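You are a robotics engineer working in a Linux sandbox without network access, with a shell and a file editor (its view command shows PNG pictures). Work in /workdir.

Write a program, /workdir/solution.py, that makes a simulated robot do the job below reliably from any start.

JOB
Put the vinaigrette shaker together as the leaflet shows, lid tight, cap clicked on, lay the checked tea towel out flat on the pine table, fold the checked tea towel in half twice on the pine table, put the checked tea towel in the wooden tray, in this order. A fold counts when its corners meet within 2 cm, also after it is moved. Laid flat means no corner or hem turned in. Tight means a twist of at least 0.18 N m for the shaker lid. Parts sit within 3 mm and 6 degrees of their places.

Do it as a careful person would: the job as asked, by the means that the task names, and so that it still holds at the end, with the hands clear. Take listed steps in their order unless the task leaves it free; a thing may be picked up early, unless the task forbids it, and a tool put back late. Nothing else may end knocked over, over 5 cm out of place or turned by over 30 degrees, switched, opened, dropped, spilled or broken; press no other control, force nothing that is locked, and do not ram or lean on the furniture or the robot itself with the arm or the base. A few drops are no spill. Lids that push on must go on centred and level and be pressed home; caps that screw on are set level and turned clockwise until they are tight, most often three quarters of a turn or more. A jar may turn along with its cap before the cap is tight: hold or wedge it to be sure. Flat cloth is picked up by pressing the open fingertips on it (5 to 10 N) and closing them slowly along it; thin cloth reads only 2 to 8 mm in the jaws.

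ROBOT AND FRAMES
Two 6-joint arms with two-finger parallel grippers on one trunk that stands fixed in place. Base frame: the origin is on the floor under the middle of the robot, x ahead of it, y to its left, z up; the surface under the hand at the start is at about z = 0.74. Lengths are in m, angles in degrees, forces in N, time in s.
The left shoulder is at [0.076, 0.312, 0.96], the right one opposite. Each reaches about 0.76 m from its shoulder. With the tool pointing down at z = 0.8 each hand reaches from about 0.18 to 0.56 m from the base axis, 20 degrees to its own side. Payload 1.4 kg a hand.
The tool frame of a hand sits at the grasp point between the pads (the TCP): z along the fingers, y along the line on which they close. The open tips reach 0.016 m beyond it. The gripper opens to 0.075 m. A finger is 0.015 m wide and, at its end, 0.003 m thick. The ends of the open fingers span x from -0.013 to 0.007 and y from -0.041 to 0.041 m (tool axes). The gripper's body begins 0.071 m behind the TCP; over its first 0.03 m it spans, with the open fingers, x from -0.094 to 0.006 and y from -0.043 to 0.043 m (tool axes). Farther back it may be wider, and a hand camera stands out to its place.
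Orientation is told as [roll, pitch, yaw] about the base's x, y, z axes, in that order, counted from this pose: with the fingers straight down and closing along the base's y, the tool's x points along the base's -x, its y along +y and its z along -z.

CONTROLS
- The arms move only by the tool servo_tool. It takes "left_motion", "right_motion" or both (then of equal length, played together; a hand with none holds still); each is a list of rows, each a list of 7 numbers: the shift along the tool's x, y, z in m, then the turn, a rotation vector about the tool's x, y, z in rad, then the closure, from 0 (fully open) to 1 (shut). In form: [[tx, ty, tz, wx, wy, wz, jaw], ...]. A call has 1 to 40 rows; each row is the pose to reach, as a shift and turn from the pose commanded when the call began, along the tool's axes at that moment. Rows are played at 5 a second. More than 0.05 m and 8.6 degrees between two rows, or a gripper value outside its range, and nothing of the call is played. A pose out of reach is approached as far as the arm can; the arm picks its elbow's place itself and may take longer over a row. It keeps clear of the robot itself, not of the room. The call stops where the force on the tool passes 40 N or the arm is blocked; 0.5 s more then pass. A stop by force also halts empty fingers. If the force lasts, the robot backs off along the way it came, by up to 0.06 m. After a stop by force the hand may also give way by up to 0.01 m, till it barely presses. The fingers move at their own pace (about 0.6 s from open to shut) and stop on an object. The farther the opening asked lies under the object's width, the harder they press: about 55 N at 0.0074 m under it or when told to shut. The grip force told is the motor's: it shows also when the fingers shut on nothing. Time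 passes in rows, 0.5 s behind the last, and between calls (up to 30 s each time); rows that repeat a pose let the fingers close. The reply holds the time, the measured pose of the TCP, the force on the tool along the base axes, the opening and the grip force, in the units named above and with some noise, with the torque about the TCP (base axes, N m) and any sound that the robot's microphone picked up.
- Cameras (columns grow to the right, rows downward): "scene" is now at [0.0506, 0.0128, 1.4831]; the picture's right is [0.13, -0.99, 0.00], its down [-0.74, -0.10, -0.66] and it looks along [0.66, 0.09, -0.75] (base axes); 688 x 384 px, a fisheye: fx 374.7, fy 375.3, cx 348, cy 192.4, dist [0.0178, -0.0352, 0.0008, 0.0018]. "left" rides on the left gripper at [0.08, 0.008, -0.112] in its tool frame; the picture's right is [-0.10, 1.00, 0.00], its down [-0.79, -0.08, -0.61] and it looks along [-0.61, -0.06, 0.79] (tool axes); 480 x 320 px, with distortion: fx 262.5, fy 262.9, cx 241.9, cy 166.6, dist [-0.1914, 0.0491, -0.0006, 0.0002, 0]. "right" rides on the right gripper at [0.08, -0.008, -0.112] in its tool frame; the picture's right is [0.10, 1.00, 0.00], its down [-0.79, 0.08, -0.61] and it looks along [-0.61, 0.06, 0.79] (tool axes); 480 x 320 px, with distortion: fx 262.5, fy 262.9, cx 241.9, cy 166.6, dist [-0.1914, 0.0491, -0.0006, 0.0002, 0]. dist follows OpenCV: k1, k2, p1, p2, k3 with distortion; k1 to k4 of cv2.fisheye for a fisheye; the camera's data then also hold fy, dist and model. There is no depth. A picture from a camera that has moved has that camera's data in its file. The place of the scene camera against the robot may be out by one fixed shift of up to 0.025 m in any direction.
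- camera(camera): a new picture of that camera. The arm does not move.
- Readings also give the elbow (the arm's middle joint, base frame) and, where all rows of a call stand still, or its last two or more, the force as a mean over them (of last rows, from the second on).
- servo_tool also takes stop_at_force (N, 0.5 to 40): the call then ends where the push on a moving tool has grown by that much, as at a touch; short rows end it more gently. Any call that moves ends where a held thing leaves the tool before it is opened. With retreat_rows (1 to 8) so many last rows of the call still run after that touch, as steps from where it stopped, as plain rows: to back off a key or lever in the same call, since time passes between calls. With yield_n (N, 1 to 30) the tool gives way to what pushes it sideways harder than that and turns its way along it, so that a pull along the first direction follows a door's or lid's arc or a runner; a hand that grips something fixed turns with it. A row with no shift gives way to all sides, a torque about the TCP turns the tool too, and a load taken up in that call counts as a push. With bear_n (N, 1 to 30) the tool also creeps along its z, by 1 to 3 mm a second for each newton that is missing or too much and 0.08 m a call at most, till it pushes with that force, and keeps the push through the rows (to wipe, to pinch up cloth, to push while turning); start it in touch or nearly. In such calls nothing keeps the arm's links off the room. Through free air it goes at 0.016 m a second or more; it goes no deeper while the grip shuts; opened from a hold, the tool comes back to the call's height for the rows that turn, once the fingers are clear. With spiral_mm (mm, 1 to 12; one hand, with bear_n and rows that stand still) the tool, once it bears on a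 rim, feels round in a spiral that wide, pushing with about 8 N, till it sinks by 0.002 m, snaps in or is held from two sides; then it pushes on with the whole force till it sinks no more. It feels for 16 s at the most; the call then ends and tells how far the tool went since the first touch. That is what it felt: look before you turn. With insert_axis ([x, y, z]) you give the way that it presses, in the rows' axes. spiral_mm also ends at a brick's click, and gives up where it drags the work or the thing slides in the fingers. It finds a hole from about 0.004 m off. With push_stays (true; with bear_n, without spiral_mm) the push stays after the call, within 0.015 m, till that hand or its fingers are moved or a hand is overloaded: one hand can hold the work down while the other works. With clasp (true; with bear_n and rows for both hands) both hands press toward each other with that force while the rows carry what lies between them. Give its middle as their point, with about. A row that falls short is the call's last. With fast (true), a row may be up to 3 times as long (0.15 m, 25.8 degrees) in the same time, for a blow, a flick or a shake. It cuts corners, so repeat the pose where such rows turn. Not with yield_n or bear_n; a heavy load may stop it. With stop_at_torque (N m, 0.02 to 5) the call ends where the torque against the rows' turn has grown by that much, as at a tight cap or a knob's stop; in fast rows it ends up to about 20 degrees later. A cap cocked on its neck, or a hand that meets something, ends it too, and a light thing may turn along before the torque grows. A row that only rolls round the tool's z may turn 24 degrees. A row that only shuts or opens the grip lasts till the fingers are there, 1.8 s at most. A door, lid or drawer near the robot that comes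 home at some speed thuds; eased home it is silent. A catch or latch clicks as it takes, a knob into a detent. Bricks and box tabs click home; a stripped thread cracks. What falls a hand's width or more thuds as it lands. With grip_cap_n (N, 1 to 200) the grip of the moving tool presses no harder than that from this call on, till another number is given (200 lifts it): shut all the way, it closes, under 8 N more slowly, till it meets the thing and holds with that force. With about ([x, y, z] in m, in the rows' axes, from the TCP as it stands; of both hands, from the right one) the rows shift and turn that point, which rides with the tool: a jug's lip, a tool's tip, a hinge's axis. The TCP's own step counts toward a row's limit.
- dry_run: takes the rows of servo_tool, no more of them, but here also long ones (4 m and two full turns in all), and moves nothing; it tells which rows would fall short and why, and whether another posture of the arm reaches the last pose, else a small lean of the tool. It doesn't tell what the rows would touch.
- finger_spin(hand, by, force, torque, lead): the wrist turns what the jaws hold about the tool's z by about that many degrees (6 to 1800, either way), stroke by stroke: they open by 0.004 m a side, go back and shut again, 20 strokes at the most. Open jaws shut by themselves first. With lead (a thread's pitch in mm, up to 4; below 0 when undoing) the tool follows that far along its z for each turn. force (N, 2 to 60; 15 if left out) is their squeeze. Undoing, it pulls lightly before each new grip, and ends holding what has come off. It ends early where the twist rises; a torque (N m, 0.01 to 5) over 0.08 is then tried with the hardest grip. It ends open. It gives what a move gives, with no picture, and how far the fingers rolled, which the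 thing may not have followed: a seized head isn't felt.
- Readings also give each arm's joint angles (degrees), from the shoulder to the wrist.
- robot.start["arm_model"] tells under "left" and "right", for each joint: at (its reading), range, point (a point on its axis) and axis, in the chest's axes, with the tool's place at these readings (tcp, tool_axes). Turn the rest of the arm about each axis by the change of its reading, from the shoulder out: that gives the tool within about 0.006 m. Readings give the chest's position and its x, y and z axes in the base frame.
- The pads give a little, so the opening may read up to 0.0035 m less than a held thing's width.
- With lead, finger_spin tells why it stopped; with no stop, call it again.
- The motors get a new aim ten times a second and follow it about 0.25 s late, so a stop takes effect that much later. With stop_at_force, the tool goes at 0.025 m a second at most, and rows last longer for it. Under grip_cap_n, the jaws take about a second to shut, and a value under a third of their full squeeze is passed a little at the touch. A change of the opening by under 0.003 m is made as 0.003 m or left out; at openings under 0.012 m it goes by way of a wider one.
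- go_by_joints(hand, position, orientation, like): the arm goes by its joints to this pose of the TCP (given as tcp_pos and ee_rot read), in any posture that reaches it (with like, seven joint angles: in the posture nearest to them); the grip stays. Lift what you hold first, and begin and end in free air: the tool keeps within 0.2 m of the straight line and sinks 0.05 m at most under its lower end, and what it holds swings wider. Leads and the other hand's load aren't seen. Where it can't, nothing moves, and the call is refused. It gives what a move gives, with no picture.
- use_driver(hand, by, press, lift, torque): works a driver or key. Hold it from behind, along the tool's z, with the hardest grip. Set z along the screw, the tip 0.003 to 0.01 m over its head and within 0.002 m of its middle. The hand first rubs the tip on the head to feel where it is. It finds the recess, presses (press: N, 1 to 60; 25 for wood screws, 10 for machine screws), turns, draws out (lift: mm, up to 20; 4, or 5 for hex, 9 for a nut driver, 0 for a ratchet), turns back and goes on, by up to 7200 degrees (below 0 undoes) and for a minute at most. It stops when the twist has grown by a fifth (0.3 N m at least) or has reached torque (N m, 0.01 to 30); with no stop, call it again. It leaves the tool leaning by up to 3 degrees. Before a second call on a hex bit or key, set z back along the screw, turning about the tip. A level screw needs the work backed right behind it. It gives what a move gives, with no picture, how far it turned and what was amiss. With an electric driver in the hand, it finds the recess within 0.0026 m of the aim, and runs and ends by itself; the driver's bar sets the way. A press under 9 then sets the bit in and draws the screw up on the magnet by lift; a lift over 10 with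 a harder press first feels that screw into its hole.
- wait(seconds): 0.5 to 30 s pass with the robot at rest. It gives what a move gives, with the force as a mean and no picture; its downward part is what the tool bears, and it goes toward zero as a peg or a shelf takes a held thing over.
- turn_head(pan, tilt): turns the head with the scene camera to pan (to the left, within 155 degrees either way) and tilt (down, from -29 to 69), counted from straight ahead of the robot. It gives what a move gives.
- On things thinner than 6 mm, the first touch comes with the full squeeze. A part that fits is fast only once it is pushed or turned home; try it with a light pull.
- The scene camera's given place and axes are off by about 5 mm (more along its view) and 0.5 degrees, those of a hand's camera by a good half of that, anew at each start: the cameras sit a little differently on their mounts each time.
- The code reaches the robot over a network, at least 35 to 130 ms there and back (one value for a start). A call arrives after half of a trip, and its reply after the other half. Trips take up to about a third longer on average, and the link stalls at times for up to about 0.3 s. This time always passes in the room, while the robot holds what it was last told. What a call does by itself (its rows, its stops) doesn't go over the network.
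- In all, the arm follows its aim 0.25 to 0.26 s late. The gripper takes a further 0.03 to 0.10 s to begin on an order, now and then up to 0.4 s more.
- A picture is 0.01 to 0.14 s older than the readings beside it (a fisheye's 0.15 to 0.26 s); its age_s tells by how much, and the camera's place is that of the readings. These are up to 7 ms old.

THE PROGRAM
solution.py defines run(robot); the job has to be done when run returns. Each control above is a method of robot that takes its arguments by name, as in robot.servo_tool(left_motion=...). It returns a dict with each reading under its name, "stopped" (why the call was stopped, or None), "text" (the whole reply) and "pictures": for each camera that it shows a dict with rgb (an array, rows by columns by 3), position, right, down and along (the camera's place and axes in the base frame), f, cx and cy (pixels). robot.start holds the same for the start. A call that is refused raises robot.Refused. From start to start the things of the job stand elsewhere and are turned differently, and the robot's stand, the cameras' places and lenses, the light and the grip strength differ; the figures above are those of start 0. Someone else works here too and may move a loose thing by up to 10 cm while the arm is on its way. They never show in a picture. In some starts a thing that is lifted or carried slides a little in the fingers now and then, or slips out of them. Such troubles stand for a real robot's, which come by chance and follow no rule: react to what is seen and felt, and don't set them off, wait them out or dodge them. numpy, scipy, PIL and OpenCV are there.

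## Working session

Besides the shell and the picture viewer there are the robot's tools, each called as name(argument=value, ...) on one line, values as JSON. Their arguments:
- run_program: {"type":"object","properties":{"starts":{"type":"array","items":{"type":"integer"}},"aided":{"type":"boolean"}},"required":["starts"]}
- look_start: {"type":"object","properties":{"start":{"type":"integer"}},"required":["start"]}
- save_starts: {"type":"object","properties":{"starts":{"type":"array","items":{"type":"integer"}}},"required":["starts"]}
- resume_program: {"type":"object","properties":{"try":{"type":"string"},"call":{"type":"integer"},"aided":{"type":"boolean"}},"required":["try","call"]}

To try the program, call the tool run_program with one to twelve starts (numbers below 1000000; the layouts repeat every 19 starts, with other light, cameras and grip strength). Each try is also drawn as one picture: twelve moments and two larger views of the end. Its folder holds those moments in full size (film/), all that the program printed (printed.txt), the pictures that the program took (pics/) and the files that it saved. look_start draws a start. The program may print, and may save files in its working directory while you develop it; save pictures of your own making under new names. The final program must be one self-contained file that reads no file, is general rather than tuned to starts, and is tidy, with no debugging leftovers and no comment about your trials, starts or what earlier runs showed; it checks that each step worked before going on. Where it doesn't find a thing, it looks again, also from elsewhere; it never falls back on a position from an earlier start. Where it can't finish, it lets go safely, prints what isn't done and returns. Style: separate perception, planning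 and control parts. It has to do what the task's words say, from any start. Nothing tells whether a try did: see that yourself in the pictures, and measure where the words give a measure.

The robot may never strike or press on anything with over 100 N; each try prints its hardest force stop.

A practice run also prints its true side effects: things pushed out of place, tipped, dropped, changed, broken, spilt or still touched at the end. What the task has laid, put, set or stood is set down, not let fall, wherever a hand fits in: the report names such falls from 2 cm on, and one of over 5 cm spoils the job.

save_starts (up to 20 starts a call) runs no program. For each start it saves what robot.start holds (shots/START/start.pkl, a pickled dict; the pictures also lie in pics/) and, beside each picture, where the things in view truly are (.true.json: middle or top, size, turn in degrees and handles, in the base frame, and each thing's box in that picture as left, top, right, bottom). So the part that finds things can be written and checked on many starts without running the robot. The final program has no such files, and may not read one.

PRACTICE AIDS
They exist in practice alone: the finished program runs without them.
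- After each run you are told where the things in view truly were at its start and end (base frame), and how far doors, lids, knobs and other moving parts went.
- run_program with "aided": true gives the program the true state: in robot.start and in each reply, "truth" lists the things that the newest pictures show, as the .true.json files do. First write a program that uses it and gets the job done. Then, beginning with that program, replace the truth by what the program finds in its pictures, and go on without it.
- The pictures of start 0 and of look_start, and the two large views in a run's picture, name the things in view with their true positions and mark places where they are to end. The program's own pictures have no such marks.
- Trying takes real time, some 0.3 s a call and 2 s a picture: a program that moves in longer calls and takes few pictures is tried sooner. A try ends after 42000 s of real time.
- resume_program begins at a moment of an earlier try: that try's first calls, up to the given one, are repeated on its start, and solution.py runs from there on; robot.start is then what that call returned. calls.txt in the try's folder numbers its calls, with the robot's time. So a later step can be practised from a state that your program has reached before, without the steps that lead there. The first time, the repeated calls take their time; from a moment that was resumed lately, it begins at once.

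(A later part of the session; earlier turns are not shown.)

```bash
cd /workdir/dev && cat src/26_cloth.py src/32_cloth_planning.py
```

```text
CLOTH = Grid((0.15, 0.72), (-0.76, 0.5), 0.002)
CLOTH_LEVEL = TABLE + 0.002
CHECK = 0.04


@dataclass
class Corner:
    """A corner of the cloth's outline: its tip, its bisector and the angle between its sides.

    It is `sound` if it lies flat and the stripes run along its sides, so that it is one of the towel's own.
    """
    tip: np.ndarray
    inward: np.ndarray
    angle: float = 180
    sound: bool = False


def contour_of(mask, grid):
    """The outline of a mask, anticlockwise, with a point every millimetre."""
    contours, _ = cv2.findContours(mask.astype(np.uint8), cv2.RETR_EXTERNAL, cv2.CHAIN_APPROX_NONE)
    if not contours or cv2.contourArea(max(contours, key=len)) * grid.cell ** 2 < 4e-4:
        return np.zeros((0, 2))
    points = ndimage.gaussian_filter1d(grid.place(max(contours, key=len)[:, 0, ::-1]), 1.2, axis=0, mode="wrap")
    points = np.vstack([points, points[:1]])
    marks = np.r_[0, np.cumsum(norm(np.diff(points, axis=0)))]
    points = np.array([np.interp(np.arange(0, marks[-1], 0.001), marks, column) for column in points.T]).T
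    return points if cross2(points, np.roll(points, -1, 0)).sum() > 0 else points[::-1]


def line_through(points):
    """A point on the line that fits the points best, and its direction from first to last."""
    way = np.linalg.svd(points - points.mean(0), full_matrices=False)[2][0]
    return points.mean(0), way * np.sign(way @ (points[-1] - points[0]))


def corners_of(contour, reach=35, bluntest=130):
    """The jutting corners of a contour, judged by `reach` millimetres of each side."""
    if len(contour) < 3 * reach:
        return []
    back, ahead = (unit(np.roll(contour, shift, 0) - contour) for shift in (reach, -reach))
    angles = np.degrees(np.arctan2(cross2(ahead, back), (ahead * back).sum(1))) % 360
    corners = []
    for index in np.flatnonzero((angles == ndimage.minimum_filter1d(angles, reach + 1, mode="wrap")) & (angles < bluntest)):
        (a, u), (b, v) = (line_through(contour.take(index + way * np.arange(6, reach + 1), 0, mode="wrap"))
                          for way in (1, -1))
        tip = a + u * cross2(b - a, v) / max(cross2(u, v), 1e-6)
        if norm(tip - contour[index]) > 0.008:
            tip, u, v = contour[index], ahead[index], back[index]
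        corners.append(Corner(vec(tip, TABLE), vec(unit(u + v), 0), angle_between(u, v)))
    return corners


def checks_in(red, mask, grid):
    """The middles of the red squares in which the towel's stripes cross."""
    red = ndimage.gaussian_filter(red, 0.0028 / grid.cell)
    peaks = np.argwhere((red == ndimage.maximum_filter(red, round(0.016 / grid.cell) | 1)) & mask & (red > 0.2))
    peaks = peaks[((peaks > 0) & (peaks < np.array(red.shape) - 1)).all(1)]
    if not len(peaks):
        return np.zeros((0, 2))
    peaks = peaks[red[tuple(peaks.T)] > 0.62 * np.percentile(red[tuple(peaks.T)], 80)]
    middle = red[tuple(peaks.T)]
    sides = np.array([[red[tuple((peaks + way * step).T)] for step in np.eye(2, dtype=int)] for way in (-1, 1)])
    return grid.place(peaks + ((sides[1] - sides[0]) / np.maximum(4 * middle - 2 * sides.sum(0), 1e-6)).T)


class Weave:
    """A run of checks that belong to one unbroken piece of the cloth, grown from one of them.

    `weft` holds their places on the cloth itself and `points` those on the table.
    """

    def __init__(self, checks, seed, yaw, slack=0.007):
        self.weft, self.points = np.zeros((0, 2)), np.zeros((0, 2))
        if not len(checks):
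            return
        tree, self.axes = cKDTree(checks), np.array([heading(yaw)[:2], heading(yaw + 90)[:2]])
        taken = {(0, 0): tree.query(seed[:2])[1]}
        while len(taken) > len(self.points):
            self.weft, self.points = CHECK * np.array(list(taken)), checks[list(taken.values())]
            for cell in sorted({(i + a, j + b) for i, j in taken for a, b in ((1, 0), (-1, 0), (0, 1), (0, -1))} - set(taken)):
                miss, index = tree.query(self.place(CHECK * vec(cell)))
                if miss < slack and index not in taken.values():
                    taken[cell] = index

    def _near(self, spot):
        """The affine map from the cloth to the table that holds about a spot on the cloth."""
        offsets = self.weft - spot
        weights = 1 / (1 + (norm(offsets) / 0.05) ** 4)
        design = np.c_[offsets, np.ones(len(offsets))]
        stiff = np.diag([1, 1, 0]) * 2e-4 * weights.max()
        return np.linalg.solve(design.T * weights @ design + stiff,
                               design.T * weights @ self.points + stiff[:, :2] @ self.axes)

    def place(self, spot):
        """Where a spot of the cloth lies on the table."""
        return self._near(spot)[2]

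    def spot(self, place):
        """Which spot of the cloth lies at a place on the table."""
        spot = self.weft[np.argmin(norm(self.points - place[:2]))]
        for _ in range(2):
            local = self._near(spot)
            spot = spot + np.linalg.solve(local[:2].T, place[:2] - local[2])
        return spot


class Cloth:
    """The towel as one view shows it, taken to lie on the table."""

    def __init__(self, view, layout, grid=CLOTH):
        colours = Colours(view)
        self.grid, self.mask = grid, layout.towel(view, grid)
        self.contour = contour_of(self.mask, grid)
        self.area = self.mask.sum() * grid.cell ** 2
        self.checks = checks_in(view.from_above(colours.red, grid, CLOTH_LEVEL), self.mask, grid)
        shown = view.from_above((~colours.dark).astype(np.float32), grid) > 0.9
        shown[[0, -1]] = shown[:, [0, -1]] = False
        self.shown = grown(shown, -round(0.006 / grid.cell))
        self.corners = [replace(corner, sound=self._sound(corner)) for corner in corners_of(self.contour) if self.shows(corner.tip[None])[0]]

    def _sound(self, corner):
        near, yaw = self.checks[norm(self.checks - (corner.tip + corner.inward * 0.045)[:2]) < 0.065], bearing(corner.inward) + 45
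        return (abs(corner.angle - 92) < 25 and len(Weave(near, corner.tip + corner.inward * 0.035, yaw).points) > 3
                and abs(weave_yaw(near, yaw) - yaw) < 14)

    def shows(self, points):
        """Which of the points are in the picture and not behind a gripper."""
        return ndimage.map_coordinates(self.shown, self.grid.cells(points).T, order=0)

    def corner_near(self, guess, within):
        """The corner that is most like an expected one, or None."""
        return best((norm(corner.tip - guess.tip) + angle_between(corner.inward, guess.inward) / 3000, corner)
                    for corner in self.corners
                    if norm(corner.tip - guess.tip) < within and angle_between(corner.inward, guess.inward) < 60)

    def edge_offset(self, start, along, outward, span, within=0.02):
        """How far the outline lies outward of an expected edge, over a span of its length; or None."""
        offsets = self.contour - start[:2]
        course = unit(np.roll(self.contour, -5, 0) - np.roll(self.contour, 5, 0))
        on_edge = (abs(offsets @ along[:2] - np.mean(span)) < np.ptp(span) / 2) & (abs(offsets @ outward[:2]) < within)
        on_edge &= (cross2(outward, course) > 0.85) & self.shows(self.contour)
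        return np.median(offsets[on_edge] @ outward[:2]) if on_edge.sum() > 8 else None

    def tip_toward(self, way, near=None, within=1.0):
        """The part of the outline that juts out farthest this way, or None."""
        points = self.contour if near is None else self.contour[norm(self.contour - near[:2]) < within]
        if not len(points):
            return None
        tip = vec(points[np.argmax(points @ way[:2])], TABLE)
        cells = self.grid.points(TABLE)[self.mask]
        return Corner(tip, unit(cells[norm(cells - tip) < 0.035].mean(0) - tip))

    def corner_toward(self, way, near=None, within=1.0):
        """The corner that points this way; failing that the outline's blunt tip; or None."""
        tip = self.tip_toward(way, near, within)
        return tip and (self.corner_near(Corner(tip.tip, -way), 0.03) or tip)

    def top(self):
        """The largest run of checks, which is that of the layer on top."""
        weaves, seeds = [Weave(self.checks[:0], None, 0)], self.checks
        while len(seeds) > 3 and len(weaves) < 9:
            seed = seeds[np.argmin(norm(seeds - seeds.mean(0)))]
            weaves.append(Weave(self.checks, seed, weave_yaw(self.checks[norm(self.checks - seed) < 0.065], 0), 0.005))
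            seeds = seeds[cKDTree(weaves[-1].points).query(seeds)[0] > 0]
        return max(weaves, key=lambda weave: len(weave.points))


def weave_yaw(checks, about):
    """The bearing of the stripes that run nearest to the bearing `about`."""
    pairs = cKDTree(checks).query_pairs(1.15 * CHECK, output_type="ndarray")
    steps = (checks[pairs[:, 1]] - checks[pairs[:, 0]]) @ (1, 1j)
    return about + wrap(np.angle((steps ** 4).sum(), deg=True) / 4 - about, 90)


class Sheet:
    """Cloth that lies as a rectangle, open or folded, measured on the weave of its top layer."""

    def __init__(self, cloth, yaw):
        if len(cloth.checks) < 9:
            raise Trouble("the towel's checks do not show")
        self.cloth, self.yaw = cloth, weave_yaw(cloth.checks, yaw)
        self.weave = Weave(cloth.checks, cloth.checks.mean(0), self.yaw)
        rim = np.array([self.weave.spot(point) for point in cloth.contour[::3]])
        low, high = np.percentile(rim, (4, 96), axis=0)
        shares = (2 * rim - low - high) / (high - low)
        low, high = np.array([[np.median(rim[side * shares[:, axis] >= abs(shares).max(1), axis]) for axis in (0, 1)]
                              for side in (-1, 1)])
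        self.middle, self.size = (low + high) / 2, high - low
        self.rim = rim - self.middle

    def at(self, along, across):
        """Where the spot lies that is so far from the middle, along the stripes of `yaw` and to their left."""
        return vec(self.weave.place(self.middle + (along, across)), TABLE)

    def half(self, axis):
        """Half of the sheet's true length along one of its axes."""
        end = np.eye(2)[axis] * self.size / 2
        return norm(self.at(*end) - self.at(*-end)) / 2

    def raggedness(self):
        """How far the outline strays from the rectangle at most, or stays off one of its corners."""
        corners = np.array(list(itertools.product((-0.5, 0.5), repeat=2))) * self.size
        return max(abs((abs(self.rim) - self.size / 2).max(1)).max(), cKDTree(self.rim).query(corners)[0].max())

    def seen_again(self, spot, cloth):
        """Where a spot, counted from the middle, lies in a closer view of the cloth; None if that view differs."""
        if len(cloth.checks) < 4:
            return None
        misses, matches = cKDTree(cloth.checks).query(self.weave.points)
        anchor = np.argmin(norm(self.weave.points - self.at(*spot)[:2]) + 2 * misses)
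        weave = Weave(cloth.checks, cloth.checks[matches[anchor]], self.yaw)
        if len(weave.points) < 4 or misses[anchor] > 0.024:
            return None
        return vec(weave.place(self.middle + spot - self.weave.weft[anchor]), TABLE)


def patch(point, reach=0.1):
    return Grid((point[0] - reach, point[0] + reach), (point[1] - reach, point[1] + reach), 0.001)


TIPS = vec(-0.001, 0, 0.016)
USUAL_TOWEL, NEAREST_HEM = (0.34, 0.48), 0.232


def plan_spread(layout):
    """Where the towel is to lie, with a long hem toward the robot: off the tray, and off the board if it can be."""
    options, paper = [], cKDTree(WORKTOP.points(0)[layout.leaflet][:, :2])
    tray, board = (slab.outline(0.02)[0] for slab in (layout.tray, layout.board))
    for y, yaw in itertools.product(np.arange(-0.25, 0.1, 0.005), range(-6, 7, 2)):
        spread = Slab(vec(NEAREST_HEM + 0.005 + USUAL_TOWEL[0] / 2, y), yaw, USUAL_TOWEL)
        wants = (3 * (0.03 - spread.distance(tray).min()), 0.025 - spread.distance(board).min(),
                 0.06 - paper.query(spread.outline(0.03)[0])[0].min())
        options.append((np.square(np.maximum(wants, 0)).sum() + (yaw / 300) ** 2 + (y / 30) ** 2, spread))
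    return best(options)


def room_beyond(layout, spread):
    """How far from the middle of its place, away from the robot, the towel may hang without touching the leaflet."""
    paper = (WORKTOP.points(0)[layout.leaflet][:, :2] - spread.centre) @ spread.axes.T
    ahead = paper[abs(paper[:, 1]) < spread.size[1] / 2 + 0.02, 0]
    return min(ahead.min(initial=1.0) - 0.015, 0.615 - spread.centre[0])


def lane(layout):
    """Between which values of y the pine is bare, from the tray to the board."""
    return layout.tray.corners()[:, 1].max(), layout.board.corners()[:, 1].min()


def tips_at(point, axes):
    """The tool's pose in which the fingertips stand on a point."""
    return Pose(point - axes @ TIPS + UP * 0.007 * abs(axes[2, 0]), axes)


def yaw_of(pose):
    """The yaw that a tool would have if it were swung to point down."""
    return bearing(-(rotation_between(pose.R[:, 2], -UP) @ pose.R[:, 0]))


def lean_of(pose):
    return unit(at_height(pose.R[:, 2], 0)) * angle_between(pose.R[:, 2], -UP)


@dataclass
class Station:
    """Where a hand that carries cloth is to have its fingertips, and its yaw.

    `lean` is the level vector, in degrees, along which it would like to point its fingers.
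    """
    point: np.ndarray
    yaw: float
    lean: np.ndarray

    def toward(self, other, share):
        return Station(*(a + (b - a) * share for a, b in zip(vars(self).values(), vars(other).values())))

    @property
    def fingers(self):
        return rotation(np.cross(self.lean, UP)) @ -UP


UPRIGHT = np.zeros(3)


def station_of(arm):
    """The station of an arm's target. The yaw is counted on from the arm's outward bearing."""
    pose, out = arm.target, arm.outward(arm.target.p)
    return Station(pose.to_base(TIPS), out + wrap(yaw_of(pose) - out), lean_of(pose))


@dataclass
class Grip:
    """How a hand took the cloth: its station, the bearing from there into the cloth, and how high the table read."""
    taken: Station
    inward: float
    sag: float

    def station(self, point, inward, lean=UPRIGHT):
        """The station at a point in which the cloth leaves the fingers as it did, but at the bearing `inward`."""
        turn = wrap(inward - self.inward)
        return Station(point + UP * self.sag, self.taken.yaw + turn, rotation(UP * turn) @ self.taken.lean + lean)


def subdivided(ways):
    """The ways, {arm: [Station]}, from where the arms are and in short steps that they take together."""
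    ways = {arm: [station_of(arm)] + way for arm, way in ways.items()}
    counts = np.max([[math.ceil(max(norm(b.point - a.point) / 0.04, abs(b.yaw - a.yaw) / 15, 0.5))
                      for a, b in zip(way, way[1:])] for way in ways.values()], axis=0)
    return {arm: [a.toward(b, k / count) for a, b, count in zip(way, way[1:], counts) for k in range(1, count + 1)]
            for arm, way in ways.items()}


def strain(arms, postures, stations):
    """How much {arm: joint angles} miss {arm: Station} and crowd the robot itself, as residuals."""
    residuals, postures = [], {arm: postures.get(arm, arm.goal) for arm in arms}
    for arm, station in stations.items():
        pose = arm.chain.true_pose(postures[arm], arm.errors)
        body, wrist = pose.to_base(BODY_CORNERS), pose.to_base(Chain.WRIST) - arm.chain.base
        residuals += [(pose.to_base(TIPS) - station.point) / 0.0002, wrap(yaw_of(pose) - station.yaw) / 2,
                      (pose.R[:, 2] - station.fingers) / 0.4, max(0.06 - wrist @ heading(postures[arm][0]), 0) / 0.004,
                      np.maximum(10 - np.minimum(postures[arm] - Chain.LOW, Chain.HIGH - postures[arm]), 0) / 1.5,
                      np.maximum(0.012 - body_gaps(arm.chain.balls(postures[arm])), 0) / 0.002,
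                      np.maximum(0.012 - np.minimum(platform_gaps(body), body[:, 2] - TABLE - TRAY_HEIGHT), 0) / 0.002]
    return vec(*residuals, np.maximum(0.036 - arm_gaps(postures), 0) / 0.004)


def plan_carry(arms, ways):
    """The poses along {arm: [Station]}. The hands lean as far as reach and the room between them call for."""
    tracks, routes, count = subdivided(ways), {arm: [] for arm in ways}, len(ways)
    low, high = np.tile(Chain.LOW + 2, count), np.tile(Chain.HIGH - 2, count)
    joints = np.clip(vec(*(arm.goal for arm in tracks)), low + 0.1, high - 0.1)
    for stations in zip(*tracks.values()):
        stations, last = dict(zip(tracks, stations)), joints
        joints = least_squares(lambda q: vec(strain(arms, dict(zip(tracks, q.reshape(-1, 6))), stations), (q - last) / 40),
                               last, bounds=(low, high), x_scale=10, ftol=1e-3, max_nfev=25).x
        for (arm, station), q in zip(stations.items(), joints.reshape(-1, 6)):
            routes[arm].append(arm.chain.true_pose(q, arm.errors))
            if norm(routes[arm][-1].to_base(TIPS) - station.point) > 0.03:
                raise Trouble(f"the {arm.name} arm does not reach {np.round(station.point, 2)}")
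    return routes


def plan_pinch(arms, arm, point, yaws, room, gap):
    """A pose with both fingertips level on a point, at one of the yaws, a list of (cost, yaw); or None."""
    options, point = [], at_height(point, TABLE + BOARD_HEIGHT * (room.layout.board.distance(point) < gap / 3))
    for (cost, yaw), pitch in itertools.product(yaws, (0, 8, -8, 16, -16, 24, -24, 32, -32, 40, -40)):
        pose = tips_at(point, tool_axes(yaw, pitch))
        cost += abs(pitch) / 16 + awkwardness(arm, pose, room, gap)
        if cost < math.inf:
            spare = min(arm_gap(arms, {arm: each}) for each in (pose, pose.raised(0.04)))
            options.append((cost + 8 * max(1 - spare / 0.04, 0) if spare > 0.005 else math.inf, pose))
    return best(options)


def astride(corner, facing=None):
    """The yaws at which the fingers stand on either side of a corner; by choice with the camera
    over the cloth if `facing` is true, and on the other side if it is false."""
    inward = bearing(corner.inward)
    return [(abs(turn) / 12 + 6 * (facing is not None and facing != (side == 180)), inward + side + turn)
            for side in (0, 180) for turn in (0, 15, -15, 30, -30, 45, -45)]


def first_corners(cloth):
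    """Where to take a heap, in the order of how likely each place is one of the towel's own corners."""
    corners = sorted(cloth.corners, key=lambda corner: (not corner.sound, corner.angle > 105, abs(corner.angle - 90) if corner.sound else -corner.tip[0]))
    tips = [replace(tip, inward=heading(way + 180)) for way in (0, -90, 90, 180) if (tip := cloth.tip_toward(heading(way)))]
    return [corner for corner in corners if corner.sound] + tips[:np.ptp(cloth.contour[:, 0]) > np.ptp(cloth.contour[:, 1])] + corners + tips


def end_of_long_hem(cloth, held, other):
    """A sound corner of the top layer that a long hem joins to the place `held`, clear of the place `other`; or None."""
    return best((reach if (reach := norm(cloth.top.points - corner.tip[:2]).min(initial=1)) < 0.06 else math.inf, corner)
                for corner in cloth.corners
                if corner.sound and 0.39 < norm(corner.tip - held) < 0.51 and norm(corner.tip - other) > 0.12)


def plan_landing(arms, arm, station, room):
    """The station, leant so that both fingertips stand level on the table."""
    pose = plan_pinch(arms, arm, station.point, [(abs(turn) / 8, station.yaw + turn) for turn in (0, 15, -15, 30, -30)], room, 0.05)
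    if pose is None:
        return station
    return Station(station.point, station.yaw + wrap(yaw_of(pose) - station.yaw), lean_of(pose))


def plan_setting_down(layout, stations):
    """The ways on which hands at {arm: Station} draw a towel to the middle of the bare pine."""
    middle, points = np.mean(lane(layout)), [station.point for station in stations.values()]
    half = min(norm(points[0] - points[-1]) / 2, 0.2)
    asides = (half, half) if len(points) > 1 else (-0.08, 0.1)
    return {arm: [replace(station, point=at_height(station.point, max(station.point[2], TABLE + 0.12)))]
            + [Station(vec(x, middle + arm.side * aside, TABLE + height), np.clip(station.yaw, -70, 70), UPRIGHT)
               for x, aside, height in zip((0.34, 0.46), asides, (0.3, 0.08))] for arm, station in stations.items()}


def plan_ridge(arm, point, inward, room, gap, pitch, leeway):
    """A pose that gathers the cloth along a hem, with the fingers pointing about `pitch` into the cloth; or None."""
    poses = [(lean * side, tips_at(point, tool_axes(inward + 90 - 90 * side, lean)))
             for side in (1, -1) for lean in range(-42, 43, 3)]
    return best((((lean - pitch) / leeway) ** 2 + 0.5 * awkwardness(arm, pose, room, gap), pose) for lean, pose in poses)


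def giving_way(arms, holder, other, poses):
    """The pose in which a hand keeps its fingertips where they are and leaves the other arm room for its poses."""
    stations, postures = {holder: station_of(holder)}, [other.joints_for(pose) for pose in poses]
    fit = least_squares(lambda q: vec(*(strain(arms, {holder: q, other: posture}, stations) for posture in postures)),
                        np.clip(holder.goal, Chain.LOW + 2.1, Chain.HIGH - 2.1), bounds=(Chain.LOW + 2, Chain.HIGH - 2),
                        x_scale=10, ftol=1e-3, max_nfev=40)
    return holder.chain.true_pose(fit.x, holder.errors)


def rolled(pose, angle):
    """The pose, tipped about its fingertips so that one finger comes down and the other goes up."""
    return pose.turned(rotation(unit(np.cross(pose.R[:, 1], UP)) * angle), pose.to_base(TIPS))


def draping(height, tension):
    """How far short of its end a hand is that holds cloth at this height, with the weight of `tension` pulling it back."""
    hanging = math.sqrt(height * height + 2 * height * tension)
    return hanging - tension * math.asinh(hanging / tension)


def laying(drop, doubt=0.02, floor=0.008):
    """The (distance from the end, height) stations of hands that lay out cloth which hangs `drop` below them.

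    They glide in at a shallow angle, so that the table draws the hem out instead of turning it under.
    """
    glide = [(-2 * doubt - 0.005, drop + doubt + 0.01), (-2 * doubt, drop + doubt), (2 * doubt, drop - doubt)]
    stations = [(ahead - drop - 0.025, height) for ahead, height in glide]
    for height in np.arange(drop - doubt - 0.025, floor + 0.017, -0.025):
        ahead = -0.025 * height / drop - draping(height, 0.28 * (drop - height))
        stations.append((max(ahead, stations[-1][0]), height))
    return stations + [(0, floor)]
```

```bash
cd /workdir/dev && cat src/52_shaker.py src/50_job.py; cat fk.py fk2.py y1.py fake.py
```

```text
def holds(arm, kind):
    return 1.6 * kind.radius - 0.003 < arm.opening < 2 * kind.radius + 0.004


class PartHandler:
    """Finds, carries and sets down the shaker's parts with the left hand."""

    def __init__(self, rig, layout, views):
        self.rig, self.arm, self.layout = rig, rig.left, layout
        self.parts = find_parts((BOTTLE, STRAINER, LID, CAP), views, layout)
        self.held, self.taken_at = None, None

    def room(self, *without):
        return Room(self.layout, [part for kind, part in self.parts.items() if kind not in without])

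    def shot(self):
        return Cues(self.rig.look(self.arm), self.layout)

    def shots_of(self, part):
        shots = []
        for pose in close_viewpoints(self.arm, part, self.room()):
            self.rig.travel(self.arm, pose, hold=3, gap=WIDEST)
            shots.append(self.shot())
        return shots

    def search(self, kind):
        """Looks for a part all over the table, then from other places."""
        views = []
        for wide in (False, True):
            for pose in search_viewpoints(self.arm, self.layout.board, wide):
                self.rig.travel(self.arm, pose, hold=3)
                views.append(self.rig.look(self.arm))
            park(self.rig, self.arm)
            views.append(self.rig.look())
            others = [part for part in self.parts.values() if part.pose.p[2] < TABLE + 0.05]
            found = find_parts([kind], views, self.layout, others)
            if found:
                return found[kind]
        raise Trouble(f"the {kind.name} is not to be found")

    def locate(self, kind):
        """Measures a loose part from close by, and searches for it if it is not where it was."""
        for _ in range(3):
            part = self.parts.pop(kind, None) or self.search(kind)
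            part, support = fit_either_way(part, self.shots_of(part), self.layout.board)
            trace("located", kind.name, support, part.middle, part.tilt, verdict(part))  #DBG
            if support > kind.doubt:
                self.parts[kind] = part
                return part
        raise Trouble(f"the {kind.name} cannot be made out")

    def grasp(self, kind, pose):
        """Takes hold of a part with the tool at this pose, after a last look at it."""
        rig, arm, part = self.rig, self.arm, self.parts[kind]
        if pose is None:
            raise Trouble(f"there is no way to take the {kind.name}")
        rig.travel(arm, pose.raised(0.04), hold=3, gap=gap_for(kind))
        spread = vec(4, 4, 4 if part.tilt > 60 else 2 if kind is SHAKER else 0.5, 1, 1)
        seen, support = fit_part(part, [self.shot()], spread, (8, 5, 3, 2))
        shift = at_height(seen.middle - part.middle, 0)
        trace("last look", support, (seen.middle - part.middle) * 1000)  #DBG
        if support < 0.7 * kind.doubt or norm(shift) > 0.01:
            raise Trouble(f"the {kind.name} is no longer where it was")
        pose = pose.shifted(shift)
        rig.straight({arm: pose.raised(0.006)}, pace=0.012)
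        rig.settle({arm: pose.raised(0.006)}, within=0.0025)
        rig.straight({arm: pose}, least=3)
        grip = arm.pose.inverse().then(part.pose.shifted(shift))
        rig.grip([arm], 0, hold=7, grip_cap_n=GRASPS[kind].force)
        trace("gripped", arm.opening, (arm.pose.p - pose.p) * 1000)  #DBG
        if not holds(arm, kind):
            self.let_go(kind)
            raise Trouble(f"the {kind.name} is not in the fingers as it should be")
        self.held, self.taken_at = Part(kind, centred(grip, kind)), pose
        del self.parts[kind]

    def pick(self, kind, pose):
        self.grasp(kind, pose)
        self.rig.straight({self.arm: self.arm.target.raised(0.04)}, pace=0.012)

    def in_hand(self, hand=None):
        return Part(self.held.kind, (hand or self.arm.pose).then(self.held.pose))

    def measure_held(self, shot):
        """Brings the place of the held part in the fingers up to date."""
        part = self.in_hand(shot.view.hand)
        seen, support = fit_held(part, shot)
        trace("held", support, shot.view.hand.to_local(seen.middle) * 1000, angle_between(seen.axis, part.axis), verdict(seen))  #DBG
        if support > 0.7 * part.kind.doubt:
            self.held = Part(part.kind, shot.view.hand.inverse().then(seen.pose))

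    def carry(self, goal, target=None, roll=None):
        """Brings the held part over its goal, which lies on the part `target` if one is given.

        Looks at both there and returns the tool's pose that sets it down.
        """
        kind, room = self.held.kind, self.room(target.kind) if target else self.room()
        for rise in (0.06 if target else 0.03, None):
            pose = plan_placing(self.arm, self.held.pose, goal, room, roll)
            if pose is None:
                raise Trouble(f"there is no way to set the {kind.name} down")
            if rise is None:
                return pose
            roll = self.arm.joints_for(pose)[5]
            self.rig.travel(self.arm, overhead(self.arm, pose, pose.p[2] + rise), hold=3)
            shot = self.shot()
            self.measure_held(shot)
            if target:
                shot.hide(self.in_hand(shot.view.hand))
                seen, support = fit_part(target, [shot], vec(3, 3, 0.3, 0.1, 0.1), (8, 5, 3, 2))
                shift = at_height(seen.middle - target.middle, 0)
                trace("target", support, shift * 1000, verdict(seen))  #DBG
                if support < 0.6 * target.kind.doubt or norm(shift) > 0.01:
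                    raise Trouble(f"the {target.kind.name} is no longer where it was")
                goal = Part(kind, goal.pose.shifted(shift))

    def lower(self, pose, force, above=0.012):
        """Goes down through a pose till the tool bears on something. Returns its height over the pose."""
        rig, arm = self.rig, self.arm
        rig.straight({arm: pose.raised(above)}, pace=0.012)
        rig.settle({arm: pose.raised(above)})
        for height in np.arange(above - 0.004, -0.02, -0.004):
            rig.straight({arm: pose.raised(height)}, pace=0.004, free=False)
            if arm.force[2] > force:
                break
        trace("lowered", (arm.pose.p - pose.p) * 1000, arm.force)  #DBG
        return arm.pose.p[2] - pose.p[2]

    def push(self, force):
        """Presses straight down from where the tool bears."""
        arm = self.arm
        here = arm.target.raised(arm.pose.p[2] - arm.target.p[2]) if not arm.load.any() else arm.target
        self.rig.follow({arm: [here]}, push={arm: -UP * force}, least=4)
        trace("pushed", (arm.pose.p - here.p) * 1000, arm.force)  #DBG

    def slip_on(self, pose, above):
        """Lowers the held part over a neck; where it catches on the rim, tries a little aside."""
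        for ahead, aside in ((0, 0), (1, 0), (-1, 0), (0, 1), (0, -1)):
            shift = at_height(pose.R @ vec(ahead, aside, 0), 0) * 0.0025
            if self.lower(pose.shifted(shift), 5, above) < 0.006:
                return
        raise Trouble(f"the {self.held.kind.name} catches on the rim")

    def let_go(self, kind):
        rig, arm = self.rig, self.arm
        if self.held:
            self.parts[kind], self.held = self.in_hand(), None
        rig.relax(arm)
        rig.grip([arm], gap_for(kind), rows=3)
        rig.straight({arm: leant_into_reach(arm, arm.target.backed(0.03).raised(0.015), 1) or arm.target}, pace=0.012)

    def put(self, goal):
        """Sets the held part down on the table or the board."""
        self.lower(self.carry(goal), 4)
        foot = at_height(self.in_hand().pose.p, goal.pose.p[2])
        self.let_go(goal.kind)
        self.parts[goal.kind] = standing(goal.kind, foot)

    def put_back(self):
        """Sets the held part down on a free place: upright if that can be done, else as it was taken."""
        kind, room = self.held.kind, self.room()
        self.rig.travel(self.arm, overhead(self.arm, self.arm.target))
        try:
            self.put(standing(kind, plan_site(self.arm, room, self.in_hand())))
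        except Dropped:
            raise
        except Trouble:
            self.rig.travel(self.arm, self.taken_at.raised(0.03))
            self.lower(self.taken_at, 4)
            self.let_go(kind)


class ShakerJob(PartHandler):
    """Assembles the shaker; the right hand holds the bottle for the last twist."""

    TIGHT = 0.28

    def steps(self):
        return [("stand the bottle up", self.stand_bottle), ("put the strainer in", self.insert_strainer),
                ("put the lid on", self.start_lid), ("tighten the lid", self.tighten_lid),
                ("click the cap on", self.fit_cap)]

    def free_hands(self):
        """Sets down whatever is held, so that a step can be begun again."""
        rig, arm = self.rig, self.arm
        if rig.right.gap < WIDEST:
            self.release_bottle()
        if self.held and holds(arm, self.held.kind):
            with contextlib.suppress(Dropped):
                self.put_back()
        self.held = None
        rig.grip([arm], WIDEST)
        rig.travel(arm, parking(arm))

    def stand_bottle(self):
        bottle = self.locate(BOTTLE)
        room = self.room(BOTTLE)
        site = plan_site(self.arm, room, bottle)
        if bottle.tilt > 60 and not any(cost < 5 for cost, _ in raisings(self.arm, bottle, site, room)) and (
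                relaying := plan_relaying(self.arm, bottle, site, room)):
            grasp, pose = relaying
            self.pick(BOTTLE, grasp)
            self.rig.travel(self.arm, pose.raised(0.03))
            self.lower(pose, 4)
            self.let_go(BOTTLE)
            bottle = self.locate(BOTTLE)
        if bottle.tilt > 5 or norm(bottle.pose.p - site) > 0.02:
            self.pick(BOTTLE, best(raisings(self.arm, bottle, site, room)) if bottle.tilt > 60
                      else plan_grasp(self.arm, bottle, room))
            self.put(standing(BOTTLE, site))

    def base(self, kind):
        """The bottle with what is on it so far, freshly measured."""
        base = self.locate(kind)
        if base.tilt > 5:
            raise Trouble(f"the {kind.name} does not stand")
        return base

    def join(self, base, part, whole):
        """Takes note that a part has become one with its base."""
        del self.parts[base.kind], self.parts[part.kind]
        self.parts[whole] = standing(whole, at_height(part.pose.p, base.pose.p[2]))

    def bring(self, seat, target, roll=None):
        """Fetches a part and returns the tool's pose that seats it, with the part held over that."""
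        part = self.locate(seat.kind)
        self.pick(seat.kind, plan_grasp(self.arm, part, self.room(seat.kind)))
        return self.carry(seat, target, roll)

    def inspect(self, seat):
        """The part that was fitted to this seat, with how far it lies off: sideways and upward."""
        self.parts.pop(seat.kind, None)
        part, support = fit_part(seat, self.shots_of(seat), vec(6, 6, 5, 10, 10))
        offset = part.middle - seat.middle
        trace("inspected", seat.kind.name, support, offset * 1000, part.tilt, verdict(part))  #DBG
        if support < 0.85 * seat.kind.doubt:
            raise Trouble(f"the {seat.kind.name} is not on the shaker")
        self.parts[seat.kind] = part
        return part, norm(offset[:2]), offset[2]

    def press(self, part, force, gap):
        """Presses a fitted part with the fingertips, one of them on its higher side."""
        arm = self.arm
        out = arm.outward(part.top)
        yaw = out + wrap(bearing(part.axis) + 90 - out, 180) * (part.tilt > 3)
        pose = reaching(arm, part.top, yaw).backed(0.016)
        self.rig.travel(arm, pose.raised(0.025), gap=gap, grip_cap_n=10)
        self.lower(pose, 4)
        self.push(force)
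        self.rig.relax(arm)
        self.rig.straight({arm: pose.raised(0.03)}, pace=0.012)

    def press_home(self, seat, forces, gap):
        for force in (*forces, None):
            part, aside, above = self.inspect(seat)
            if aside < 0.004 and above < 0.0018 and part.tilt < 5:
                return part
            if force is None or aside > 0.01:
                raise Trouble(f"the {seat.kind.name} does not go home")
            self.press(part, force, gap)

    def insert_strainer(self):
        bottle = self.base(BOTTLE)
        seat = standing(STRAINER, bottle.at(STRAINER_SEAT))
        self.lower(self.bring(seat, bottle), 5, above=0.017)
        self.let_go(STRAINER)
        self.join(bottle, self.press_home(seat, (14, 20, 25), 0.026), OPEN_SHAKER)

    def run_down(self):
        """One stroke of the held lid, pressed so that the bottle does not turn along."""
        rig, arm = self.rig, self.arm
        self.push(18)
        z0 = arm.pose.p[2]  #DBG
        rig.follow({arm: screwing(arm, self.in_hand(arm.target).middle, 2 * STROKE) or [arm.target]}, push={arm: -UP * 18})
        trace("stroke", (arm.pose.p[2] - z0) * 1000, arm.q[5], arm.force, arm.torque)  #DBG
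        self.let_go(self.held.kind)

    def start_lid(self):
        bottle = self.base(OPEN_SHAKER)
        seat = standing(LID, bottle.at(LID_SEAT + 1.5 * THREAD_PITCH))
        self.slip_on(self.bring(seat, bottle, -STROKE), 0.024)
        self.run_down()
        lid, _, above = self.inspect(seat)
        if above > 0.003 or lid.tilt > 6:
            raise Trouble("the lid sits cocked")
        self.join(bottle, lid, SHAKER)

    def take_by_lid(self):
        point = self.base(SHAKER).at(GRASPS[SHAKER].height + 0.002)
        self.grasp(SHAKER, screwing_grasp(self.arm, point))

    def tighten_lid(self):
        """Runs the lid down, then lifts the shaker to where the right hand can hold the bottle."""
        rig, left, right = self.rig, self.rig.left, self.rig.right
        self.take_by_lid()
        self.run_down()
        self.take_by_lid()
        rig.straight({left: left.target.raised(0.04)}, pace=0.012)
        rig.travel(left, screwing_grasp(left, MEETING))
        hold = bottle_hold(right, self.in_hand())
        rig.follow({right: [hold.backed(0.07).raised(0.06), hold.backed(0.07)]}, gap=WIDEST)
        rig.straight({right: hold}, pace=0.015)
        rig.grip([right], 0, hold=7, grip_cap_n=40)
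        trace("holding", right.opening, right.force, left.force, left.torque, right.torque)  #DBG
        if not holds(right, BOTTLE):
            raise Trouble("the right hand has not got hold of the bottle")
        tight = any(self.twist(regrip) for regrip in (False, True, True))
        self.release_bottle()
        self.put(standing(SHAKER, plan_stand(left, self.room())))
        if not tight:
            raise Trouble("the lid does not come tight")

    def twist(self, regrip):
        """Turns the lid in small steps against the right hand. Tells whether both felt it come tight."""
        rig, left, right = self.rig, self.rig.left, self.rig.right
        if regrip:
            rig.grip([left], WIDEST, rows=2)
            rig.follow({left: screwing(left, self.in_hand(left.target).middle, -STROKE - left.q[5])})
            rig.grip([left], 0, hold=7)
        idle = np.array([left.torque[2], -right.torque[2]])
        while poses := screwing(left, self.in_hand(left.target).middle, 5):
            rig.follow({left: poses}, free=False)
            twist = np.array([left.torque[2], -right.torque[2]]) - idle
            trace("twist", left.q[5], twist, level=1 if twist.max() > 0.15 else 2)  #DBG
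            if twist.min() > self.TIGHT:
                rig.follow({left: screwing(left, self.in_hand(left.target).middle, -4)}, free=False)
                return True
        return False

    def release_bottle(self):
        rig, right = self.rig, self.rig.right
        rig.grip([right], WIDEST, rows=3)
        rig.straight({right: right.target.backed(0.07)}, pace=0.015)
        rig.follow({right: [right.target.raised(0.06), parking(right)]})

    def fit_cap(self):
        shaker = self.base(SHAKER)
        seat = standing(CAP, shaker.at(CAP_SEAT))
        self.slip_on(self.bring(seat, shaker), 0.02)
        self.rig.sounds.clear()
        for force in (12, 18, 24, 30):
            clicked = self.clicked()
            self.push(force)
            if clicked:
                break
        self.let_go(CAP)
        cap, aside, above = self.inspect(seat)
        if aside < 0.004 and not self.clicked():
            self.press(cap, 33, 0.0)
            cap, aside, above = self.inspect(seat)
        if aside > 0.004 or above > 0.003 and not self.clicked():
            raise Trouble("the cap does not go home")
        self.join(shaker, cap, SHAKER)

    def clicked(self):
        return any("snap" in sound or "click" in sound for sound in self.rig.sounds)


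# ======================================================================================
# The job
# ======================================================================================

def park(rig, *arms):
    rig.follow({arm: [parking(arm)] for arm in arms or rig.arms}, pace=0.04, gap=WIDEST)


def calibrate(rig):
    """Calibrates arms and cameras. Returns the table's layout and the views of the board."""
    park(rig)
    rig.call("turn_head", pan=0, tilt=58)
    overview = rig.look()
    board, tray = find_board(overview), find_tray(overview)
    if board is None or tray is None:
        raise Trouble("the board or the tray is not to be seen")
    fit = Calibration(rig.arms, board, tray)
    fit.add(None, overview, fit.BOARD, fit.TRAY)
    tours = {rig.right: [(pose, fit.TRAY) for pose in tray_viewpoints(rig.right, tray)], rig.left: []}
    for arm, tour in tours.items():
        for pose, slab in tour + [(pose, fit.BOARD) for pose in board_viewpoints(arm, board)]:
            rig.follow({arm: [pose]}, hold=3)
            fit.add(arm, rig.look(arm), slab)
        park(rig, arm)
    fit.solve((40, 25, 12, 6), [fit.BOARD])
    fit.solve((16, 10, 6, 3, 3), [fit.BOARD, fit.TRAY])
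    trace("calibrated", fit.x.round(1), [fit.support(arm) for arm in (None, *rig.arms)])  #DBG
    keep("fit", rig.arms, board, tray)  #DBG
    rig.scene_error = fit.scene_error(fit.x)
    for arm in rig.arms:
        arm.errors, arm.mount = fit.errors(arm, fit.x), fit.mount(arm, fit.x)
    for shot in fit.shots:
        shot.view.pose = fit.camera(shot.arm, shot.view, fit.x)
    layout = Layout(overview, fit.slab(fit.BOARD, fit.x), fit.slab(fit.TRAY, fit.x))
    return layout, [shot.view for shot in fit.shots if fit.BOARD in shot.cues]
"""kinematic dry run of the towel moves in every saved layout"""
from fake import *
import time
LAY=pickle.load(open('layouts.pkl','rb'))
base=FakeRig('030_start62','done'); arms0=pickle.dumps(plain(base.arms))
def fresh(layout,cls):
    rig=base; rig.arms=unplain(pickle.loads(arms0)); rig.left,rig.right=rig.arms; job=cls(rig,layout,[]); rig.room=job.room; rig.view=None; rig.rows=0; return job
sol_dev.towel_held=lambda a:''; sol_dev.spy=lambda *a:None; sol_dev.mark=lambda *a:None
def corners(job,side,grow=0):
    P=job.place; return {a:Corner(P.at(side*0.17-grow,a.side*0.24),heading(P.yaw-a.side*(90+45*side))) for a in job.rig.arms}
def grab(job,cs,facing):
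    poses={a:job.corner_pose(a,c,facing,0.018) for a,c in cs.items()}
    print('  grab',[p and (round(yaw_of(p)),round(angle_between(p.R[:,2],-UP)),mm(norm(p.to_base(TIPS)-cs[a].tip))) for a,p in poses.items()])
    if None in poses.values(): raise Trouble('no pose')
    job.hover(poses); job.pinch({a:bearing(c.inward) for a,c in cs.items()},job.press_on(poses,0.05,8))
def stretch(self,station,span,trailing):
    s=0.6 if trailing==0 else 0.46; self.abreast([station],s,trailing); return s
Spreader.stretch=stretch; Spreader.survey=lambda s:None; Spreader.hem=lambda s,c,side:corners(s,side)
for k in [int(a) for a in sys.argv[1:]] or LAY:
    layout=unplain(LAY[k][1]); job=fresh(layout,Spreader); L,R=job.rig.arms; print('LAYOUT',k,job.place.centre,job.place.yaw,round(room_beyond(layout,job.place)+job.place.centre[0],3),np.round(lane(layout),2))
    for name,f in (('far',lambda:(grab(job,corners(job,1,0.05),True),job.lay_out(0.45))),('far2',lambda:(grab(job,corners(job,1),True),job.free_hands())),('near',lambda:(grab(job,corners(job,-1),False),job.draw_back(0.45)))):
        job=fresh(layout,Spreader); sol_dev.LOG['lines'].clear(); t0=time.time()
        try: f()
        except Trouble as t: print('  TROUBLE',name,t)
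        print('  ',name,job.rig.rows,round(time.time()-t0,1),[l.split('carry ')[1] for l in sol_dev.LOG['lines'] if 'carry' in l][-3:])
import sys
sys.argv=sys.argv
s=open('fk.py').read().replace("(('far',lambda:(grab(job,corners(job,1,0.05),True),job.lay_out(0.45))),('far2',lambda:(grab(job,corners(job,1),True),job.free_hands())),('near',lambda:(grab(job,corners(job,-1),False),job.draw_back(0.45))))","(('far',lambda:(grab(job,corners(job,1,0.02),True),print('  grabbed'),job.lay_out(0.45))),)")
exec(s)
def shaker_first(robot):
    rig=Rig(robot); layout,views=calibrate(rig); job=ShakerJob(rig,layout,views)
    checkpoint('cal',rig,(layout,job.parts))
    for k,(name,step) in enumerate(job.steps()):
        for tries in range(3):
            try: step(); break
            except Trouble as t:
                trace('TROUBLE',name,t,level=0); job.free_hands()
        else: break
    park(rig); rig.look(); trace(truths()); PARTS[0]=job.parts; checkpoint('done',rig,(layout,job.parts))
    return rig,layout,job.parts
def stow(job,**o):
    S=Sheet(job.survey(),-35); job.turn_to_tray(S); S=Sheet(job.survey(),job.layout.tray.yaw-90); trace('turned',mm(S.size),*uv(S.yaw)); mark('turned',job)
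    job.draw_in(S,**o); job.survey(); trace('stowed',*uv(S.yaw),level=0); mark('stowed',job)
def folds(job,S,d1=0.0,d2=0.0):
    job.fold_across(S,d1); S=Sheet(job.survey(),0); trace('fold1',mm(S.size),*uv(S.yaw),level=0); mark('fold1',job)
    job.fold_again(S,d2); S=Sheet(job.survey(),-35); trace('fold2',mm(S.size),*uv(S.yaw),level=0); mark('fold2',job)
def towel(job,rounds=3):
    S=job.spread(rounds); mark('flat',job); folds(other(job,Folder),S); stow(other(job,Stower))
def body(robot):
    rig,layout,parts=shaker_first(robot); towel(Spreader(rig,layout,parts.values()))
"""A kinematic stand-in that replays one scene picture, to catch plain errors in motion code."""
from env import *
class FakeRig(Rig):
    def __init__(s,run,cp='cal'):
        s.L=load_log(run); st=unplain(pickle.loads(s.L['states'][cp][1])); s.arms,s.scene_error,s.extra=st; s.left,s.right=s.arms; s.sounds=[]; s.rows=0; sol_dev.RIG[0]=s; s.views=[]; s.room=None; s.worst=1
    def _servo(s,arms,motions,options):
        s.rows+=len(next(iter(motions.values())))
        for a in arms: a.q=a.goal.copy(); a.opening=max(a.gap,0.002); a.force=-a.load*1.2
        return False
    def play(s,tracks,**o):
        if s.room:
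            for a,steps in tracks.items():
                for st in steps:
                    P=a.chain.true_pose(st.q,a.errors); c=s.room.distance(P.to_base(gripper_points(st.gap)))
                    if c<0.008: print('  close',a.name,P.p,round(c,3))
        return Rig.play(s,tracks,**o)
    def look(s,arm=None): return s.view
def guard_play(s,tracks,**o):
    n=len(next(iter(tracks.values()))); g=[arm_gap(s.arms,{a:a.chain.true_pose(tracks[a][k].q,a.errors) for a in tracks}) for k in range(n)]; b=[body_gap(a,st.q) for a in tracks for st in tracks[a]]
    if min(g)<0.028 or min(b)<0.003: print('  guard',round(min(g),3),np.argmin(g),n,round(min(b),3),[tracks[a][-1] and a.chain.forward(tracks[a][-1].q).p for a in tracks])
    return _play(s,tracks,**o)
_play=FakeRig.play; FakeRig.play=guard_play
```

```bash
cd /workdir/dev && cat dbg.py build.py mk.sh t.sh
```

```text
import pickle, time, zlib, base64, traceback
np.set_printoptions(precision=3, suppress=True, linewidth=200)
LOG = {'calls': [], 'views': [], 'lines': [], 'states': {}, 'data': []}
TRUTH = {}
CALL0 = [0]
def ncall(): return CALL0[0] + len(LOG['calls'])
def trace(*a, level=1):
    s = f'[{ncall()}] ' + ' '.join(f'{x:.4g}' if isinstance(x, (float, np.floating)) else str(x).replace('np.float64', '') for x in a)
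    LOG['lines'].append(s)
    if level == 0: print(s)
    if level == 2 and a[0] != 'settle': LOG['lines'].pop()
def trace_view(v): v.call = ncall(); v.truth = dict(TRUTH); LOG['views'].append(v)
def keep(name, *a): LOG['data'].append((ncall(), name, a))
KNOWN = {h + x for h in ('left', 'right') for x in ['_tcp_pos', '_ee_rot', '_force', '_torque', '_opening', '_grip_force', '_joint angles', '_elbow', '_mean force', " joints allow a turn about the tool's z of"]} | {'time', 'chest position', 'chest axes', 'head pan, tilt'}
class Spy:
    def __init__(s, robot):
        s.robot = robot; s.start = robot.start; s.Refused = robot.Refused; s.note(robot.start); s.t0 = time.time()
    def note(s, r):
        for t in r.get('truth') or []: TRUTH[t['name']] = t
    def __getattr__(s, name):
        def f(**a):
            r = getattr(s.robot, name)(**a); s.note(r)
            LOG['calls'].append((name, a, {k: v for k, v in r.items() if k != 'pictures'}))
            extra = [l for l in r['text'].split('\n') if l.split(':')[0] not in KNOWN and not l.startswith('stops so far')]
            if extra and name != 'camera': trace('   >', ' | '.join(extra)[:300])
            return r
        return f
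def plain(o):
    if isinstance(o, Kind): return ("@kind", o.name)
    if isinstance(o, (Pose, View, Slab, Arm, Chain)) or hasattr(o, '__dataclass_fields__') or type(o).__name__ in ('Scene', 'World', 'Layout'):
        return ('@', type(o).__name__, {k: plain(v) for k, v in o.__dict__.items()})
    if isinstance(o, dict): return {plain(k) if isinstance(k, Kind) else k: plain(v) for k, v in o.items()}
    if isinstance(o, list): return [plain(v) for v in o]
    if isinstance(o, tuple): return tuple(plain(v) for v in o)
    return o
def unplain(o):
    if isinstance(o, tuple) and len(o) == 2 and isinstance(o[0], str) and o[0] == "@kind": return KINDS[o[1]]
    if isinstance(o, tuple) and len(o) == 3 and isinstance(o[0], str) and o[0] == '@':
        x = object.__new__(globals()[o[1]]); x.__dict__.update({k: unplain(v) for k, v in o[2].items()}); return x
    if isinstance(o, dict): return {unplain(k): unplain(v) for k, v in o.items()}
    if isinstance(o, list): return [unplain(v) for v in o]
    if isinstance(o, tuple): return tuple(unplain(v) for v in o)
    return o
def checkpoint(name, rig, extra=None):
    LOG['states'][name] = (ncall(), pickle.dumps(plain((rig.arms, rig.scene_error, extra)))); trace('checkpoint', name)
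def restore(robot, blob):
    n, s = pickle.loads(zlib.decompress(base64.b64decode(blob))); CALL0[0] = n
    rig = object.__new__(Rig); rig.robot = robot; rig.sounds = []
    rig.arms, rig.scene_error, extra = unplain(pickle.loads(s)); rig.left, rig.right = rig.arms; RIG[0] = rig
    return rig, extra
def save_log(robot):
    open('trace.txt', 'w').write('\n'.join(LOG['lines']) + '\n')
    pickle.dump(plain(LOG), open('log.pkl', 'wb')); print('real', round(time.time() - robot.t0), 'calls', ncall())
def debug_run(robot, body):
    robot = Spy(robot)
    try: body(robot)
    except Exception: trace(traceback.format_exc()[-350:], level=0)
    finally: save_log(robot)
def load_log(name): return unplain(pickle.load(open(f'/workdir/runs/{name}/log.pkl', 'rb')))

TNAMES = {'shaker': 'shaker lid', 'bottle with the strainer': 'strainer insert', 'bottle': 'vinaigrette shaker', 'strainer': 'strainer insert', 'lid': 'shaker lid', 'cap': 'spout cap'}
def verdict(part):
    t = TRUTH.get(TNAMES[part.kind.name])
    return '' if not t else f"err {(((part.at(0.122) if part.kind is SHAKER else part.at(0.119) if part.kind is OPEN_SHAKER else part.middle) - t['centre']) * 1000).round(1)} t{part.tilt:.0f}/{t['tilt']}"
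def truths(*names):
    return ' '.join(f"{n}{TRUTH[TNAMES[n]]['centre']}t{TRUTH[TNAMES[n]]['tilt']}y{TRUTH[TNAMES[n]]['yaw']:.0f}" for n in names or list(TNAMES)[2:] if TNAMES[n] in TRUTH)
KINDS = {k.name: k for k in (BOTTLE, STRAINER, LID, CAP, SHAKER, OPEN_SHAKER)}
def towel_truth(corner=None):
    t = TRUTH.get('checked tea towel')
    if not t: return ''
    c = np.array(t['own_corners'])
    if corner is None: return f"open {t['lies_open']} top {t['top_z']} " + ' '.join(str(x) for x in c)
    k = norm((c - corner.tip)[:, :2]).argmin()
    return f'c{k} err {((corner.tip - c[k]) * 1000).round(0)}'
def towel_held(arm):
    RIG[0].look(arm); t = TRUTH.get('checked tea towel')
    if not t: return ''
    d = np.array(t['own_corners']) - arm.pose.to_base(TIPS); k = norm(d).argmin()
    return f'holds c{k} at {(d[k] * 1000).round(0)}'
RIG = [None]
def C(): return np.array(TRUTH['checked tea towel']['own_corners']) if 'checked tea towel' in TRUTH else np.zeros((4,3))
def mm(v): return (np.asarray(v)*1000).round(0).astype(int).tolist()
def near_truth(p,r=0.06): return {k:mm(d) for k,d in enumerate(C()-p) if norm(d)<r}
def gaps():
    c=C(); t=TRUTH.get('checked tea towel',{}); return 'c1-c0',mm(c[1]-c[0]),'c2-c3',mm(c[2]-c[3]),'c3-c0',mm(c[3]-c[0]),'max',round(1000*norm(c[:,None]-c).max()),round(1000*norm((c[:,None]-c)[...,:2]).max()),'open',t.get('lies_open'),'top',t.get('top_z')
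def spy(name,*arms):
    for a in arms or [None]: RIG[0].look(a)
    trace(name,mm(C()-(0,0,TABLE)),[(mm(a.pose.to_base(TIPS)-a.target.to_base(TIPS)),near_truth(a.pose.to_base(TIPS),0.08)) for a in arms if a])
def sides():
    c=C(); return 'sides',mm(norm(c-np.roll(c,-1,0))),'diag',mm(norm(c[:2]-c[2:])),'open',TRUTH.get('checked tea towel',{}).get('lies_open'),'top',TRUTH.get('checked tea towel',{}).get('top_z')
def uv(way):
    c=C(); k=np.argmax(c[:,2]); return 'uv',mm((c-c[k])@np.array([heading(way),heading(way+90)]).T),'z',mm(c[:,2]-TABLE),'max',mm(norm(c[:,None]-c).max())
PARTS=[{}]
def mark(name,job): checkpoint(name,job.rig,(job.layout,PARTS[0],{a.name:g for a,g in job.grips.items()}))
def resume(robot,cls):
    rig,(layout,parts,*extra)=restore(robot,BLOB); PARTS[0]=parts; job=cls(rig,layout,parts.values())
    if extra and isinstance(extra[0],dict): job.grips={getattr(rig,n):g for n,g in extra[0].items()}
    return job
def other(job,cls): return cls(job.rig,job.layout,PARTS[0].values())
"""build.py final | build.py EXPERIMENT.py [try checkpoint]"""
import sys, glob, pickle, zlib, base64
def source(debug):
    s = ''.join(open(f).read() for f in sorted(glob.glob('/workdir/dev/src/*.py')))
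    if debug: return s + open('/workdir/dev/dbg.py').read()
    return ''.join(l for l in s.splitlines(True) if '#DBG' not in l)
if __name__ == '__main__':
    if sys.argv[1] == 'final': s = source(False)
    else:
        s = source(True)
        if len(sys.argv) > 2:
            st = pickle.load(open(f'/workdir/runs/{sys.argv[2]}/log.pkl', 'rb'))['states'][sys.argv[3]]
            s += f'\nBLOB = {base64.b64encode(zlib.compress(pickle.dumps(st)))!r}\n'; print('resume', sys.argv[2], 'call', st[0])
        s += '\n' + open(sys.argv[1]).read() + '\ndef run(robot): debug_run(robot, body)\n'
    compile(s, 'solution.py', 'exec'); open('/workdir/solution.py', 'w').write(s)
#!/bin/bash
# mk.sh LIB RUN CHECKPOINT CLASS 'body'
cd /workdir/dev; cat $1 > /tmp/x.py; printf 'def body(robot):\n    job=resume(robot,%s); rig=job.rig; L,R=rig.arms\n    %s\n' "$4" "$5" >> /tmp/x.py; python3 build.py /tmp/x.py $2 $3
#!/bin/bash
# t.sh RUN : trace without settle lines
grep -v settle /workdir/runs/$1/trace.txt | cut -c1-${2:-250}
```

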